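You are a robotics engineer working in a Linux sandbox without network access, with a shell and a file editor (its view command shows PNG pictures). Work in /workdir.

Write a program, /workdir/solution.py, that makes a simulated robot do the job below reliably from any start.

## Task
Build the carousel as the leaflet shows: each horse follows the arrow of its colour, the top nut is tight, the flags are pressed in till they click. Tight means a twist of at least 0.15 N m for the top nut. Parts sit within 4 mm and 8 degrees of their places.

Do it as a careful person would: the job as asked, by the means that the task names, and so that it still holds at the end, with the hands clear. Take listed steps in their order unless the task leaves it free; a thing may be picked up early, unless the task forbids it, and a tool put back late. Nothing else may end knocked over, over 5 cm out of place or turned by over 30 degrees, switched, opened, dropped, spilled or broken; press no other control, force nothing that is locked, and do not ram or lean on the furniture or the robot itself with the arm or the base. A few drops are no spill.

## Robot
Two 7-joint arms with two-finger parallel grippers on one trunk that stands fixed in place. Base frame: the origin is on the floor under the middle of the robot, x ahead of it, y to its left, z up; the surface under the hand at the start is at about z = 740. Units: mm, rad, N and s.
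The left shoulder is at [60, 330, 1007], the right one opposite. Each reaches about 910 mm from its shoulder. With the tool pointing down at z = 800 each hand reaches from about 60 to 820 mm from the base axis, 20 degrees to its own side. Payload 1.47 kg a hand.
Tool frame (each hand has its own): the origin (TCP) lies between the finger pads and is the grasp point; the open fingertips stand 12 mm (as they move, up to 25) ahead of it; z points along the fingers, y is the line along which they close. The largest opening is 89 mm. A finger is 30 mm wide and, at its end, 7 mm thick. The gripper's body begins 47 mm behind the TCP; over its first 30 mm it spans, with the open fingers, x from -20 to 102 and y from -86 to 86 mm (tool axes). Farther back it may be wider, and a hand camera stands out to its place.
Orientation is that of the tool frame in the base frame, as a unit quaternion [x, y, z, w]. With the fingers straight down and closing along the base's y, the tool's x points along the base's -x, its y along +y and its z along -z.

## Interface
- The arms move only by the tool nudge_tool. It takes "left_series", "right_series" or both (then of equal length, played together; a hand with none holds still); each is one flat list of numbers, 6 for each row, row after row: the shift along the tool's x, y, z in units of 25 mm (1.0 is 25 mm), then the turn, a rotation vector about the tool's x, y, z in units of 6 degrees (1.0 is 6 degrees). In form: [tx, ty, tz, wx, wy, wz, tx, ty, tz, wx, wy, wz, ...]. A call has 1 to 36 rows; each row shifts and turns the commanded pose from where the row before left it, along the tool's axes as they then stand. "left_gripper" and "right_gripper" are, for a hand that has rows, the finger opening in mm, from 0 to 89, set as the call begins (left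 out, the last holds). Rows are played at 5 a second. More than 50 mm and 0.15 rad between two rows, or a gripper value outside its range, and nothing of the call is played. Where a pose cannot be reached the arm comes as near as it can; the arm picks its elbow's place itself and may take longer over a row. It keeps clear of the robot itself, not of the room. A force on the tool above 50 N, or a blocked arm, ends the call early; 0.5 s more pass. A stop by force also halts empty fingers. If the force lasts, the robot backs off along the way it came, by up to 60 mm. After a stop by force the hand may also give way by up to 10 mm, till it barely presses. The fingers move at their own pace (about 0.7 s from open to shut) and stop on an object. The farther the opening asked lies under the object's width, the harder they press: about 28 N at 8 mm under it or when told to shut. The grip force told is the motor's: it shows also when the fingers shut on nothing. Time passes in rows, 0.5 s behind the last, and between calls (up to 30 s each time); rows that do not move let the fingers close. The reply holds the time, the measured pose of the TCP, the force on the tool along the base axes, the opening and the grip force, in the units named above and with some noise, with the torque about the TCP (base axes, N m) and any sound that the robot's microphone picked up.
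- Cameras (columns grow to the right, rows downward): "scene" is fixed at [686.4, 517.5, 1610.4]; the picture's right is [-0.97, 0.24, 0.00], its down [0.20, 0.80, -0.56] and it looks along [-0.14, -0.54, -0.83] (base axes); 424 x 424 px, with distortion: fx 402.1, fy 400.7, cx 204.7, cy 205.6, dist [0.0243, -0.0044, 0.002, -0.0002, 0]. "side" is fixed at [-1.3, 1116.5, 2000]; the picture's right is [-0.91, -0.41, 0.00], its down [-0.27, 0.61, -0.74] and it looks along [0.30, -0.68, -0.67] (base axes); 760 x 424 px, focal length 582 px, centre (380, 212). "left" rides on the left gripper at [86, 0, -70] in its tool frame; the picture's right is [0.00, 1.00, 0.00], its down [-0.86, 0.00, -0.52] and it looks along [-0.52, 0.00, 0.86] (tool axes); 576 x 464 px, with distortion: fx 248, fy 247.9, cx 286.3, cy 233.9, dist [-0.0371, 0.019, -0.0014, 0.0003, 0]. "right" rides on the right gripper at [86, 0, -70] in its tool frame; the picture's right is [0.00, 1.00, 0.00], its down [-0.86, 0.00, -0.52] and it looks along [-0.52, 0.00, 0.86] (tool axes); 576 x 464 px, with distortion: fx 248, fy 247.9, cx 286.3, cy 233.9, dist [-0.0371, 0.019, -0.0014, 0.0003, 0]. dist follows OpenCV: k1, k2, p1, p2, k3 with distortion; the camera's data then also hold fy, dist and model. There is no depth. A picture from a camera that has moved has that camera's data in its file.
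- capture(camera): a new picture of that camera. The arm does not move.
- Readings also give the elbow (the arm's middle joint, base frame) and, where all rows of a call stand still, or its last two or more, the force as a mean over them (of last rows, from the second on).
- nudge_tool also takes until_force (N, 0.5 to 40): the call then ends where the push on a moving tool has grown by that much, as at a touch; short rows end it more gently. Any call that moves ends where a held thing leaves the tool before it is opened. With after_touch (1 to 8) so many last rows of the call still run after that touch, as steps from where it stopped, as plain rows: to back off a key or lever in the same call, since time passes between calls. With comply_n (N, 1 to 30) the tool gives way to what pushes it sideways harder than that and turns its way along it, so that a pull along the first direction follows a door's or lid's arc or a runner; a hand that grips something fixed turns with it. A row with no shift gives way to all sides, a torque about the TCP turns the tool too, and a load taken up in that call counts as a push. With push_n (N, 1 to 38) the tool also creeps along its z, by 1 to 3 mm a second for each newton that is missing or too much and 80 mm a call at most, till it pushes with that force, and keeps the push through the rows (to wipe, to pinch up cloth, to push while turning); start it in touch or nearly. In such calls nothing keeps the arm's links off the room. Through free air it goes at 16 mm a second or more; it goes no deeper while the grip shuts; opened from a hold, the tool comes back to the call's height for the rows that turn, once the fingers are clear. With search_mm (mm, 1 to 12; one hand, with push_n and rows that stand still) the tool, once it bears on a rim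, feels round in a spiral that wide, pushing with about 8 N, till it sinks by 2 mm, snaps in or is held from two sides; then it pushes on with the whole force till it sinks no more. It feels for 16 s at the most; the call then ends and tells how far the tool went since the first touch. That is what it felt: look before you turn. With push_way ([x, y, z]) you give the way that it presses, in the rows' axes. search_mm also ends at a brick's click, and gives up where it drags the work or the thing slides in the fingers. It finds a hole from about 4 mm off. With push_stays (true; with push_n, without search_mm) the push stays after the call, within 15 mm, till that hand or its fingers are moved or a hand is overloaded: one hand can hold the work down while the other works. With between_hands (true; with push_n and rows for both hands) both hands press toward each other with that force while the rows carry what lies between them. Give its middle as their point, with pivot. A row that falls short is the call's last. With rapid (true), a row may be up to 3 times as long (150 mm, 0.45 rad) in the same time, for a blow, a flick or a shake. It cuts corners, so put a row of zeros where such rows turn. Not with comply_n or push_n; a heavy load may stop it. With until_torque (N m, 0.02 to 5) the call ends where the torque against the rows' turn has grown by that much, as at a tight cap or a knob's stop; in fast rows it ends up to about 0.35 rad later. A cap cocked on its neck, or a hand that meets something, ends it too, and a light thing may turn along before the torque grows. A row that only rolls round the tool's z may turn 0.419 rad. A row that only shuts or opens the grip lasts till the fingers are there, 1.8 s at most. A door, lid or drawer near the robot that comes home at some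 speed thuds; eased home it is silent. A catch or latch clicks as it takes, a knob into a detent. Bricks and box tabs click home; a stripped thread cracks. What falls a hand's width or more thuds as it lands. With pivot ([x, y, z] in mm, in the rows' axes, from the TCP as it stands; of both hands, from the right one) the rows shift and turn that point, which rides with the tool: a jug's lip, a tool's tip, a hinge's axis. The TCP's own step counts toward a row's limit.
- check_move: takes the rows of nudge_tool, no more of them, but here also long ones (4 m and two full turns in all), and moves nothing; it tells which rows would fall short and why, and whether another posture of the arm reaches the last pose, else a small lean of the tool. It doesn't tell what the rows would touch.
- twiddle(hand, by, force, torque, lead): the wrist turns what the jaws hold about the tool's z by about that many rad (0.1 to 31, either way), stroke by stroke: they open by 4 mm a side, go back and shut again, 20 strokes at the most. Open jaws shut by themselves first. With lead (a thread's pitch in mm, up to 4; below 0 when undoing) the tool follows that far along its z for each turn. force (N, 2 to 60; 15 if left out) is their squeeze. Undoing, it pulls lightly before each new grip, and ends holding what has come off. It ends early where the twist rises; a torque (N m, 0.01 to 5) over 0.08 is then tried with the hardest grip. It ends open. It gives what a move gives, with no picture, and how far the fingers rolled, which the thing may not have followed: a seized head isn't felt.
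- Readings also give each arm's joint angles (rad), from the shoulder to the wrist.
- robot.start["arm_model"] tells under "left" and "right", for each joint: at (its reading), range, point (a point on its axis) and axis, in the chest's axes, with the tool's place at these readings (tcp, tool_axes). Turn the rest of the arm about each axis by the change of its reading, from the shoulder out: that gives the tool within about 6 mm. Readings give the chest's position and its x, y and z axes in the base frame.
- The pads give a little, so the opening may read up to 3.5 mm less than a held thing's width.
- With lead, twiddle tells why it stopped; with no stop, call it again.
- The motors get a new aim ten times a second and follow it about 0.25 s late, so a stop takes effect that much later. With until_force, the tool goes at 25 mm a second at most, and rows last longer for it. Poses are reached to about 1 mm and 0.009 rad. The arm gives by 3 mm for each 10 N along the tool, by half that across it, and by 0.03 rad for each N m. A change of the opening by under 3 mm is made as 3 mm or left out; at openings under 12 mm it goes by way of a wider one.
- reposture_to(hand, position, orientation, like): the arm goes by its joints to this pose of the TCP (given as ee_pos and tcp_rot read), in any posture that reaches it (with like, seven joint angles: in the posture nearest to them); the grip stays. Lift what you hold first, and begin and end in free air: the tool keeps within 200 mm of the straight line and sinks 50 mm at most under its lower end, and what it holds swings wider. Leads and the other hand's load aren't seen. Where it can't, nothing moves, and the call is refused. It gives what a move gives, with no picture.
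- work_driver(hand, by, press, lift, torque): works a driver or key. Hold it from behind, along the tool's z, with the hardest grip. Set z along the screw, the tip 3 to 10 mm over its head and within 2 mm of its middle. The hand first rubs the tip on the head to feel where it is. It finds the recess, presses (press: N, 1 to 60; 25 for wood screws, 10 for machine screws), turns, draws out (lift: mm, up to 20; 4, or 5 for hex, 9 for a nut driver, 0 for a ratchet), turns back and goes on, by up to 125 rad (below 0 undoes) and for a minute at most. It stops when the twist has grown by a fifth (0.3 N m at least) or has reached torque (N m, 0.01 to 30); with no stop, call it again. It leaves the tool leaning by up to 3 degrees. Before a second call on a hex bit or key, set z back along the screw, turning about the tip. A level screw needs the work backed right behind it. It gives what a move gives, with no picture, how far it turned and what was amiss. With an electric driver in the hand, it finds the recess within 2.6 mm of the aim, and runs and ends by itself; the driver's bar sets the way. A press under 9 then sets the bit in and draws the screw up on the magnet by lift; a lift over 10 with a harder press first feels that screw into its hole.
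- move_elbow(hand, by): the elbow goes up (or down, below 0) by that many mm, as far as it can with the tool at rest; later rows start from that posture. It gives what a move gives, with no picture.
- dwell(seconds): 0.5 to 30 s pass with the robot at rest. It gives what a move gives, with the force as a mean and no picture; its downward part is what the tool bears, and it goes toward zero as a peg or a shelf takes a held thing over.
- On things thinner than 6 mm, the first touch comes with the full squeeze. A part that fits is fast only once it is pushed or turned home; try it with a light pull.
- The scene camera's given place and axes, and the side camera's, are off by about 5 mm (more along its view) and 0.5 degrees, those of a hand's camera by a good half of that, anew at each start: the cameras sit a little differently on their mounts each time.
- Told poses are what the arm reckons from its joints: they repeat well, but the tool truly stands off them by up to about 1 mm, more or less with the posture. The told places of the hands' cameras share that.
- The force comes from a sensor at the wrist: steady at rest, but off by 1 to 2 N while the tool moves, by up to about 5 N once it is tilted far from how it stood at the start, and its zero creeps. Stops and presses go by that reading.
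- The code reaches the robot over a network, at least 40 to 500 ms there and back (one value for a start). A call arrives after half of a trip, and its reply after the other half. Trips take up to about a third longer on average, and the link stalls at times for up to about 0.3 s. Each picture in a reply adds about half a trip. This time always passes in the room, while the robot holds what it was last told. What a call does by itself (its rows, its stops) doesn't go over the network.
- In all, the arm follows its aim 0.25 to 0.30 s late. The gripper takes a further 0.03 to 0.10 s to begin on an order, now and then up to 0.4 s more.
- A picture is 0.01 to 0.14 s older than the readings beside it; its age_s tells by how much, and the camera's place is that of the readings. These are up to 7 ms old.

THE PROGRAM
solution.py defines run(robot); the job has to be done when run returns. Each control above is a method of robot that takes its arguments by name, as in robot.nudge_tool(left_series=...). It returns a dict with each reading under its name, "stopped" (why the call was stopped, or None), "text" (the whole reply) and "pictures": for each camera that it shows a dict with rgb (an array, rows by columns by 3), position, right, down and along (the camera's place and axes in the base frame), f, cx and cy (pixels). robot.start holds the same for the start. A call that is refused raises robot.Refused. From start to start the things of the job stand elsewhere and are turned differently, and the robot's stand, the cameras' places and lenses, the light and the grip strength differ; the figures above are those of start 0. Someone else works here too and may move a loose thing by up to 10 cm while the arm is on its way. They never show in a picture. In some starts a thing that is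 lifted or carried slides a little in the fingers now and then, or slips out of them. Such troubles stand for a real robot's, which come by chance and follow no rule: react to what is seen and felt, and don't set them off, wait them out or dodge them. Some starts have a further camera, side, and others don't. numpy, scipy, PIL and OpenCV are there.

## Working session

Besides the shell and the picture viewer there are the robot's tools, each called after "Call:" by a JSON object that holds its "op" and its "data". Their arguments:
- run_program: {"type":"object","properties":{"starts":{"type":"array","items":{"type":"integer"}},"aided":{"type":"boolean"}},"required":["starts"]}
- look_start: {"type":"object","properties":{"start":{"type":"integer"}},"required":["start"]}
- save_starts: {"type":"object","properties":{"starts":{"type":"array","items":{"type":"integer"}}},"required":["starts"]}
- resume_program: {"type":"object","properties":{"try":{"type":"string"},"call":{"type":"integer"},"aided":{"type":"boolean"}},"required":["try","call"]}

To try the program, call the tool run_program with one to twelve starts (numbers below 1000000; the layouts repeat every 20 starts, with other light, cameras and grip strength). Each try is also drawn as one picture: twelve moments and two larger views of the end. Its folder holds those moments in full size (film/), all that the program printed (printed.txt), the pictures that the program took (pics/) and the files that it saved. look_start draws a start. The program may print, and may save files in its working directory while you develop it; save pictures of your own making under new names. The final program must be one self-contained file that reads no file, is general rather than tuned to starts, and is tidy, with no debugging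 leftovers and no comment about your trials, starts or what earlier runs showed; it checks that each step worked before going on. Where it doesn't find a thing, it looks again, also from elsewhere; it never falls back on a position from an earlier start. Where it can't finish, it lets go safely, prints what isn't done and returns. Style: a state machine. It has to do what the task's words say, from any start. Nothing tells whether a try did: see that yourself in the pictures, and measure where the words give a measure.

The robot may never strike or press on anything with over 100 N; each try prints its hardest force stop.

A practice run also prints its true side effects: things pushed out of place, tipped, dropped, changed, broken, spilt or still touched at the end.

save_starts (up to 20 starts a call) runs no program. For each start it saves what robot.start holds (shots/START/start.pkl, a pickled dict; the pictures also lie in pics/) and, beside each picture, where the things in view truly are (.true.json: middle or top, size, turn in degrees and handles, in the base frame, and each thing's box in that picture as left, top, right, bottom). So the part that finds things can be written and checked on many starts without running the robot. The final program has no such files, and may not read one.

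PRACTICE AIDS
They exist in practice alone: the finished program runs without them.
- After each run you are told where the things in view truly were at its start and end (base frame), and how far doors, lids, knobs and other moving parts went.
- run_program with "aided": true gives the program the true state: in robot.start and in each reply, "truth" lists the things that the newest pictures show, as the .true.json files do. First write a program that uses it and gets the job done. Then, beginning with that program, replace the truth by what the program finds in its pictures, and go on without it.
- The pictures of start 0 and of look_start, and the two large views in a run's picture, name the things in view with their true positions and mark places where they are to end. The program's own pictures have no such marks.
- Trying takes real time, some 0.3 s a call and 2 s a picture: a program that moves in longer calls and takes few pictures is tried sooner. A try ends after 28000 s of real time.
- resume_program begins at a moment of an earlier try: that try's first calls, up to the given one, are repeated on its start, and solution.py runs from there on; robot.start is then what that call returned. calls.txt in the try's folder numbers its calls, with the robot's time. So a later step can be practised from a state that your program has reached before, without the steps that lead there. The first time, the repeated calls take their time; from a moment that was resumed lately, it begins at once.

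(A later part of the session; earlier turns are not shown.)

```bash
cd /workdir && sed -n 240,292p src/a_vision.py; echo ------; sed -n 330,350p src/c_job.py; echo -----; cat dev/inject.py dev/x4.py dev/x3.py dev/f1.py dev/lg.py dev/sm.py
```

```text
    return np.stack(np.meshgrid(*axes), -1).reshape(-1, 3)


def striped(points, normals, red_at):
    red = np.cos(6 * (np.arctan2(points[:, 1], points[:, 0]) - np.radians(red_at))) > 0
    return [("red", points[red], normals[red]), ("white", points[~red], normals[~red])]


def arc(radius, z, middle, half, pitch=1.5):
    count = max(4, int(np.radians(2 * half) * radius / pitch))
    return polar(radius, middle + np.linspace(-half, half, count), z)


def drum(eye, radius, low, high, colour, pitch=1.5):
    """The near lower rim and the two sides of an upright cylinder, as seen from the eye."""
    toward = bearing(eye)
    half = np.degrees(np.arccos(min(radius / max(np.hypot(*eye[:2]), 1e-6), 0.95)))
    count = max(3, int((high - low) / pitch / 2))
    sides = [(colour, polar(radius, toward + s * half, np.linspace(low + 1.5, high - 1.5, count)[::s]))
             for s in (-1, 1)]
    return [(colour, arc(radius, low, toward, half, pitch))] + sides


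class Part:
    """A part's shape about its axis, with the origin at its lower end.

    cloud: (colour, points, normals) of its surface; core: the same, whichever way it is turned;
    solid: (colour, points) throughout it; stand: points on the rack or dowel that it comes on;
    pinches: (height, width) where it may be taken when it has fallen; foot: the radius that it stands on;
    outline(eye): (colour, curve) of the edges that an eye there sees, the colour on the curve's left."""
    period = 360.0
    rest = lead = 0.0
    least = 0.6
    slender = False
    stand = np.zeros((0, 3))

    def outline(self, eye):
        raise NotImplementedError


class Base(Part):
    """The origin is the middle of the platform; x points at one of the six sockets."""
    name, period, least = "base", 60.0, 0.35
    HEIGHT, RADIUS, RING, ROD, SOCKET = 19.0, 75.0, 53.0, 151.0, 15.0
    height = 0.0

    def __init__(self):
        rim = [("red", *lathe([(75, -15), (75, 0), (72, 0)], 36, 1))]
        inside = np.concatenate([polar(53, np.arange(30, 360, 60)), arc(39, 0, 0, 170, 20), arc(67, 0, 0, 170, 20)])
        paint = [(x, y, 0) for x in (-7.5, -5, 5, 7.5) for y in (-9, -5, 0, 5, 9)]
        self.core = rim + [("wood", *flat(arc(67, 0, 0, 170, 25))), ("paint", *flat(arc(53, 0, 0, 175, 13)))]
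        self.cloud = rim + [("wood", *flat(inside)),
                            ("paint", *flat([apply(self.socket(60 * k), paint) for k in range(6)]))]
------
                self.found = pose
                return State.GRASP
        return State.NEXT

    def grasp(self):
        step, arm = self.step, self.arm
        part = step.part
        step.count("take", 8)
        level, tool = arm.aim[2, 3], self.tool_at(self.found)
        arm.sweep(shifted(tool, (level - tool[2, 3]) * UP), opening=part.width + 14)
        pose = None if arm.move(tool, pace=5, until_force=6) else self.sight(arm.look(), self.found, 0)
        if pose is not None and apart(pose, self.found) < 4:
            if apart(self.tool_at(pose), arm.pose) > 0.8:
                arm.move(shifted(tool, (pose - self.found)[:3, 3]))
            if abs(arm.grip(0) - part.width) < min(3.5, part.width - 2):
                self.grip = np.linalg.inv(arm.pose) @ pose
                self.grip[1, 3] = 0
                if not step.on_rod:
                    self.grip[:3, :3] = upright((0, 0, 0), step.facing)[:3, :3].T
                self.taken = self.grip.copy()
                arm.lift(32, pace=8)
-----

import random
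def inject(job, wanted, seed=0):
    """Opens the fingers part-way through the first carry of the wanted steps."""
    rng = random.Random(seed + int(abs(job.link.robot.start["left_ee_pos"][0]) * 10))
    carry, move = Job.carry, Arm.move
    def carry2(self):
        if self.step.tries["dropped"] or not wanted(self): return carry(self)
        self.step.tries["dropped"] = 1
        def move2(arm, *poses, **k):
            if len(poses) < 3: return move(arm, *poses, **k)
            Arm.move = move
            i = rng.randrange(1, len(poses) - 1)
            move(arm, *poses[:i], **k); log("   INJECT at", arm.pose[:3, 3])
            move(arm, *poses[i:i + 3], opening=self.step.part.width + 6, **k)
            arm.grip(0); raise Slipped
        Arm.move = move2
        try: return carry(self)
        finally: Arm.move = move
    Job.carry = carry2

import random
def inject(job, wanted, seed=0):
    """Opens the fingers part-way through the first carry of the wanted steps."""
    rng = random.Random(seed + int(abs(job.link.robot.start["left_ee_pos"][0]) * 10))
    carry, move = Job.carry, Arm.move
    def carry2(self):
        if self.step.tries["dropped"] or not wanted(self): return carry(self)
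        self.step.tries["dropped"] = 1
        def move2(arm, *poses, **k):
            if len(poses) < 3: return move(arm, *poses, **k)
            Arm.move = move
            i = rng.randrange(1, len(poses) - 1)
            move(arm, *poses[:i], **k); log("   INJECT at", arm.pose[:3, 3])
            move(arm, *poses[i:i + 3], opening=self.step.part.width + 6, **k)
            arm.grip(0); raise Slipped
        Arm.move = move2
        try: return carry(self)
        finally: Arm.move = move
    Job.carry = carry2
DATA = []
def PATCH(job):
    inject(job, lambda j: not getattr(j.step, "stand", None))
    cal, carry = Job.calibrate, Job.carry
    def cal2(self):
        r = cal(self); s = self.steps
        s[4].stand, s[11].stand, s[12].stand = (465, -40), (465, 10), (465, 60)
        self.steps = s[1:4] + [s[10], s[9], s[8], s[7], s[0], s[4], s[11], s[12]] + s[5:7] + s[13:]
        R, L = self.arms
        R.park(); L.park()
        R.travel(upright((470, -60, 830), 0), opening=20)
        L.jump(upright((470, 170, 1000), 90) @ turned((0, -75, 0)))
        shots = []
        for f, o in ((0, 20), (90, 20), (90, 50)):
            R.sweep(upright((470, -60, 830), f), opening=o); v = L.look(); v.maps = None; v.linear = None; v.rgb = v.rgb.astype(np.uint8)
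            shots.append((R.pose, v.__dict__))
        pickle.dump(shots, open("hand.pkl", "wb"))
        L.jump(L.home); R.park()
        return r
    def carry2(self):
        spot = getattr(self.step, "stand", None)
        if not spot: return carry(self)
        arm = self.arm
        goal = frame((*spot, self.board), yaw_of(self.held)) @ np.linalg.inv(self.grip)
        arm.lift(1000 - arm.aim[2, 3]); arm.sweep(arm.above(goal)); arm.move(shifted(goal, 15 * UP))
        arm.move(shifted(goal, -5 * UP), pace=2, until_force=2); arm.grip(20); arm.lift(70, pace=15); arm.look()
        self.steps.pop(0); self.grip = None
        return State.NEXT if getattr(self.step, "stand", None) else State.FINISH
    def recover(self):
        self.grip = None; place = self.arm.pose[:3, 3]; views = []
        for v in self.arm.look_round(place):
            d = dict(v.__dict__); d.pop("maps"); d.pop("linear"); d["rgb"] = v.rgb.astype(np.uint8); d["truth"] = self.link.readings["truth"]; views.append(d)
        DATA.append(dict(part=self.step.part.name, place=place, views=views, cast=self.arm.cast, base=self.base, found=self.found, loose={k.name: list(v) for k, v in self.loose.items()}))
        pickle.dump(DATA, open("drops.pkl", "wb"))
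        self.steps.pop(0)
        return State.NEXT
    Job.calibrate, Job.carry, Job.recover = cal2, carry2, recover
def PATCH(job):
    for a in job.arms: a.home = upright((400, 300 * a.outward, CRUISE), 90 * a.outward)
exec(open('dev/vt.py').read()); exec(open('src/a_vision2.py').read())
import pickle
def mkview(d,cast):
    v=View.__new__(View); v.__dict__.update(d); v.rgb=v.rgb.astype(np.float32); v.linear=(v.rgb/255)**2.2; v.maps=v._colour_maps(cast); return v
TN={'column':'striped column','roof':'striped roof','flag':'flag peg'}
def crop(v,part,pose,c,box=200,r=70):
    p=v.project(c); x0,y0=(p-r).astype(int); sc=box/(2*r)
    M=np.array([[sc,0,-x0*sc],[0,sc,-y0*sc]]); im=cv2.warpAffine(np.clip(v.rgb*1.2,0,255).astype(np.uint8),M,(box,box),flags=cv2.INTER_CUBIC)[...,::-1].copy()
    for (_,pts),col in zip(part.solid,((255,0,0),(0,0,255))):
        m=np.zeros((box,box),np.uint8); q=((v.project(apply(pose,pts))-[x0,y0])*sc).round().astype(int); q=q[np.all((q>=0)&(q<box),1)]; m[q[:,1],q[:,0]]=1
        m=cv2.morphologyEx(m,cv2.MORPH_CLOSE,np.ones((5,5))); e=cv2.dilate(m,np.ones((3,3)))-m; im[e>0]=(im[e>0]*.3+np.array(col)*.7)
    return im
if __name__=='__main__':
  ims=[]
  for st in sys.argv[1].split(','):
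    D=pickle.load(open(f'runs/020_start{st}/drops.pkl','rb')); prev=[]
    for d in D:
        part=PARTS[d['part']]
        tr=[t for v in d['views'] for t in v['truth'] if t['name']==TN.get(part.name,part.name)]
        known=[(PARTS[k],p) for k,l in d['loose'].items() for p in l]
        tr=[t for t in tr if all(k is not part or apart(t['centre'],p)>5 or t.get('tilt',0)>5 for k,p in known)]
        if len(sys.argv)>2 and not any(w in part.name for w in sys.argv[2].split(',')): continue
        vs=[mkview(v,d['cast']) for v in d['views']]
        t0=time.time(); h=Hull(part,known+prev)
        for v in vs: h.add(v,np.r_[d['place'][:2],770])
        val,pose=h.find(d['place']); val,pose=h.refine(pose,True); c=apply(pose,(7*(part is FLAG),0,part.height/2))
        if part is FLAG and d is not D[3]: continue
        if val>.5: prev.append((part,pose))
        t=tr[-1] if tr else None
        print(st,part.name[:5],f'{val:.2f} {np.degrees(np.arccos(pose[2,2])):.0f}/{t and t.get("tilt")}',t and (c-t['centre']).round(),f'{time.time()-t0:.0f}s',end=' | ' if part is not COLUMN else '\n',flush=True)
        ims.append(crop(vs[0],part,pose,np.array(t['centre']) if t else c)); cv2.putText(ims[-1],f'{st} {val:.2f}',(2,12),0,.45,(0,0,0))
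  sheet(ims,6)
"""lg.py RUN_START from to : compact log between two call numbers"""
import sys,re,glob
r=sys.argv[1].split('_'); d=glob.glob(f'/workdir/runs/{int(r[0]):03d}_start{r[1] if r[1:] else "*"}')[0]
a,b=int(sys.argv[2]),int(sys.argv[3]); n=0
for l in open(d+'/log.txt'):
    m=re.match(r'#(\d+)',l)
    if m: n=int(m.group(1))
    if a<=n<=b:
        l=l.rstrip().replace(' q7',' q').replace("'","").replace('_gripper','').replace('nudg ','').replace(', ',',')
        l=re.sub(r' +',' ',l); l=re.sub(r'STOP the force on the tool changed by as much as was asked; the c','TOUCH',l); l=re.sub(r' l\[ ?-?0\. +-?0\. ?\]','',l)
        l=re.sub(r' q -?[\d.]+','',l) if '-q' not in sys.argv else l
        print(l[:int(sys.argv[4]) if len(sys.argv)>4 and sys.argv[4].isdigit() else 260])
"""sm.py RUN : per part: inserts, searches, slides seen, weakest check"""
import sys,re,glob
for d in sorted(glob.glob(f'/workdir/runs/{int(sys.argv[1]):03d}_*'),key=lambda d:int(d.split('start')[1])):
    rows={}; st=None
    for l in open(d+'/log.txt'):
        m=re.match(r'== (\w+) after #(\d+) (.*) (\d+)$',l)
        if m:
            st=m.group(1); r=rows.setdefault(int(m.group(4)),dict(name=m.group(3),at=m.group(2),n={},s=0,z=[],c=[]))
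            r['n'][st]=r['n'].get(st,0)+1
        if st is None: continue
        if 'search_mm' in l and r['name']!='flag': r['s']+=1
        m=re.search(r'measure_grip .* grip \[(.*?)\] sw \[(.*?)\]',l)
        if m: r['z'].append(float(m.group(1).split()[2]))
        m=re.search(r'climb .*? ([\d.]+) \[',l)
        if m and st=='CHECK': r['c'].append(float(m.group(1)))
    out=[]
    for k,r in rows.items():
        if not r['name'].strip(): continue
        hold=dict(column=100,disc=34.5,roof=54.5,nut=28,horse=99,flag=46)[r['name'].split()[-1]]
        f=[f"{s[:3]}{n}" for s,n in r['n'].items() if n>1 and s!='NEXT']+([f"srch{r['s']}"] if r['s'] else [])+([f"z{[round(z-hold) for z in r['z']]}"] if any(abs(z-hold)>2.5 for z in r['z']) else [])+([f"chk{r['c']}"] if r['c'] and (min(r['c'])<0.5 or len(r['c'])>1) else [])
        if f: out.append(f"{r['name'].split()[-1]}{k}#{r['at']} "+' '.join(f))
    print(d.split('/')[-1],' | '.join(out))
```

```bash
cd /workdir && sed -n 292,302p src/a_vision.py; cat dev/vt.py; ls runs; cat runs/020_start0/calls.txt | head -5; ls runs/020_start0; nproc; python3 -c "import matplotlib; print(matplotlib.__version__)"
```

```text
                            ("paint", *flat([apply(self.socket(60 * k), paint) for k in range(6)]))]
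        self.solid = [("wood", np.concatenate([spun([(76, -1.5), (76, 0.5)]), spun([(4, 0), (4, self.ROD)])]))]

    def socket(self, angle):
        return frame(polar(self.RING, angle), angle)

    def outline(self, eye):
        curves = [("wood", arc(71.8, 0, 0, 179, 4))]
        for angle in range(0, 360, 60):
            socket = self.socket(angle)
            curves += [("hole", apply(socket @ frame(yaw=side), line((3.2, -1.2, 0), (3.2, 1.2, 0), 3)))
import sys,json,time,glob,re,os
exec(open('/workdir/src/a_vision.py').read())
np.set_printoptions(precision=2,suppress=True,linewidth=200)
def load(f):
    d=json.load(open(f.replace('.png','.json'))); d['rgb']=cv2.imread(f)[...,::-1].copy(); return d
def V(f,mount=np.zeros(6),cast=None):
    p=load(f); return View(p,np.array(mount),np.zeros(2) if cast is None else cast)
def show(v,items,scale=4,box=None,pad=20):
    allp=np.concatenate([v.project(apply(pose,c)) for o,pose in items for _,c in o(apply(np.linalg.inv(pose),v.eye))])
    x0,y0=np.maximum(allp.min(0)-pad,0).astype(int); x1,y1=np.minimum(allp.max(0)+pad,[576,464]).astype(int)
    if box: 
        scale=box/max(x1-x0,y1-y0)
    im=cv2.resize(np.clip(v.rgb[y0:y1,x0:x1]*1.2,0,255).astype(np.uint8),None,fx=scale,fy=scale,interpolation=cv2.INTER_CUBIC)
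    T=lambda p:tuple(np.round(((p-[x0,y0]+.5)*scale-.5)*8).astype(int))
    for o,pose in items:
        for _,c in o(apply(np.linalg.inv(pose),v.eye)):
            for p in v.project(apply(pose,c)): cv2.circle(im,T(p),8,(0,0,255),-1,cv2.LINE_AA,3)
        for p in matches(v,o,pose,1.5)[1]: cv2.circle(im,T(p),6,(0,255,0),-1,cv2.LINE_AA,3)
    return im[::-1,::-1,::-1].copy()
def sheet(ims,cols,out='/workdir/v/a.png'):
    H=max(i.shape[0] for i in ims);W=max(i.shape[1] for i in ims)
    ims=[cv2.copyMakeBorder(i,0,H-i.shape[0],0,W-i.shape[1],0) for i in ims]
    while len(ims)%cols: ims.append(ims[0]*0)
    cv2.imwrite(out,np.vstack([np.hstack(ims[r:r+cols]) for r in range(0,len(ims),cols)]))
def classes(v):
    C=dict(teal=(0,200,200),mat=(0,90,0),white=(255,255,255),pink=(255,120,200),red=(255,0,0),wood=(110,80,50),gold=(200,140,0),yellow=(55,115,0),dark=(0,0,140))
    return np.clip(sum(v.maps[k][...,None]*np.array(c) for k,c in C.items()),0,255).astype(np.uint8)[::-1,::-1,::-1].copy()
def P(p): return f'{p[:3,3]} yaw {yaw_of(p):.1f} lean {np.degrees(p[:2,2])}'
CAM=np.eye(4); CAM[:3,:3]=np.array([[0,1,0],[-0.8564,0,-0.5163],[-0.5163,0,0.8564]]).T; CAM[:3,3]=[86,0,-70]
def tool(v): return v.told@np.linalg.inv(CAM)
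def rundir(s):
    r=str(s).split('_'); return glob.glob(f'/workdir/runs/{int(r[0]):03d}_start{r[1] if r[1:] else "*"}')[0]
def picfile(d,n):
    caps=[int(l.split()[0][1:]) for l in open(d+'/log.txt') if ' PIC ' in l]
    fs=sorted((f for f in glob.glob(d+'/pics/*.png') if not os.path.basename(f).startswith('000')),key=lambda f:int(os.path.basename(f).split('_')[0]))
    return fs[len(fs)-len(caps)+caps.index(n)]
def runview(s,n):
    import pickle
    d=rundir(s); f=picfile(d,n); side='left' if 'left' in f else 'right'
    txt=open(d+'/log.txt').read(); m=re.search('cast '+side+r' \[(.*?)\]',txt)
    v=V(f,cast=np.array(m.group(1).split(),float) if m else None); last={}
    for k,name,p,cam,sc in pickle.load(open(d+'/fits.pkl','rb')):
        if k==n: last[name]=p; v.camera=cam; v.eye=cam[:3,3]
    return v,last
PARTS={p.name:p for p in (BASE,COLUMN,DISC,ROOF,NUT,FLAG,*HORSES.values())}
002_start0
003_start0
004_start0
005_start12
006_start12
007_start12
008_start12
009_start12
010_start12
011_start12
012_start12
013_start0
013_start1
014_start0
014_start1
015_start0
015_start1
015_start2
015_start3
015_start4
015_start5
016_start3
017_start3
018_start0
018_start10
018_start11
018_start4
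018_start6
018_start7
018_start8
018_start9
019_start8
020_start0
020_start1
020_start2
020_start3
020_start4
020_start5
1 5.9 s reposture_to
2 8.5 s reposture_to
3 8.7 s capture
4 11.3 s reposture_to
5 11.5 s capture
calls.txt
drops.pkl
film
film.png
fits.pkl
hand.pkl
log.txt
pics
printed.txt
solution.py
states.pkl
2Traceback (most recent call last):
  File "<string>", line 1, in <module>
    import matplotlib; print(matplotlib.__version__)
    ^^^^^^^^^^^^^^^^^
ModuleNotFoundError: No module named 'matplotlib'
```

View /workdir/start0/pics/000_scene.png

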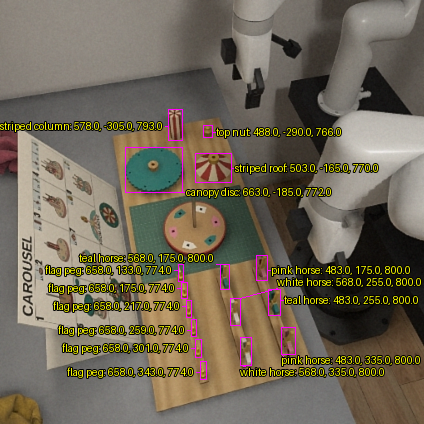

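```bash
cd /workdir && ls runs/018_start0/film | head -20; python3 - <<'E'
import cv2,glob
fs=sorted(glob.glob('/workdir/runs/018_start0/film/*'))
im=cv2.imread(fs[-2]); print(fs[-2],im.shape)
cv2.imwrite('/workdir/v/a.png',im)
E
```

```text
00_0s.png
01_26s.png
02_95s.png
03_126s.png
04_189s.png
05_245s.png
06_354s.png
07_444s.png
08_610s.png
09_753s.png
10_980s.png
11_1079s.png
/workdir/runs/018_start0/film/10_980s.png (400, 640, 3)
```

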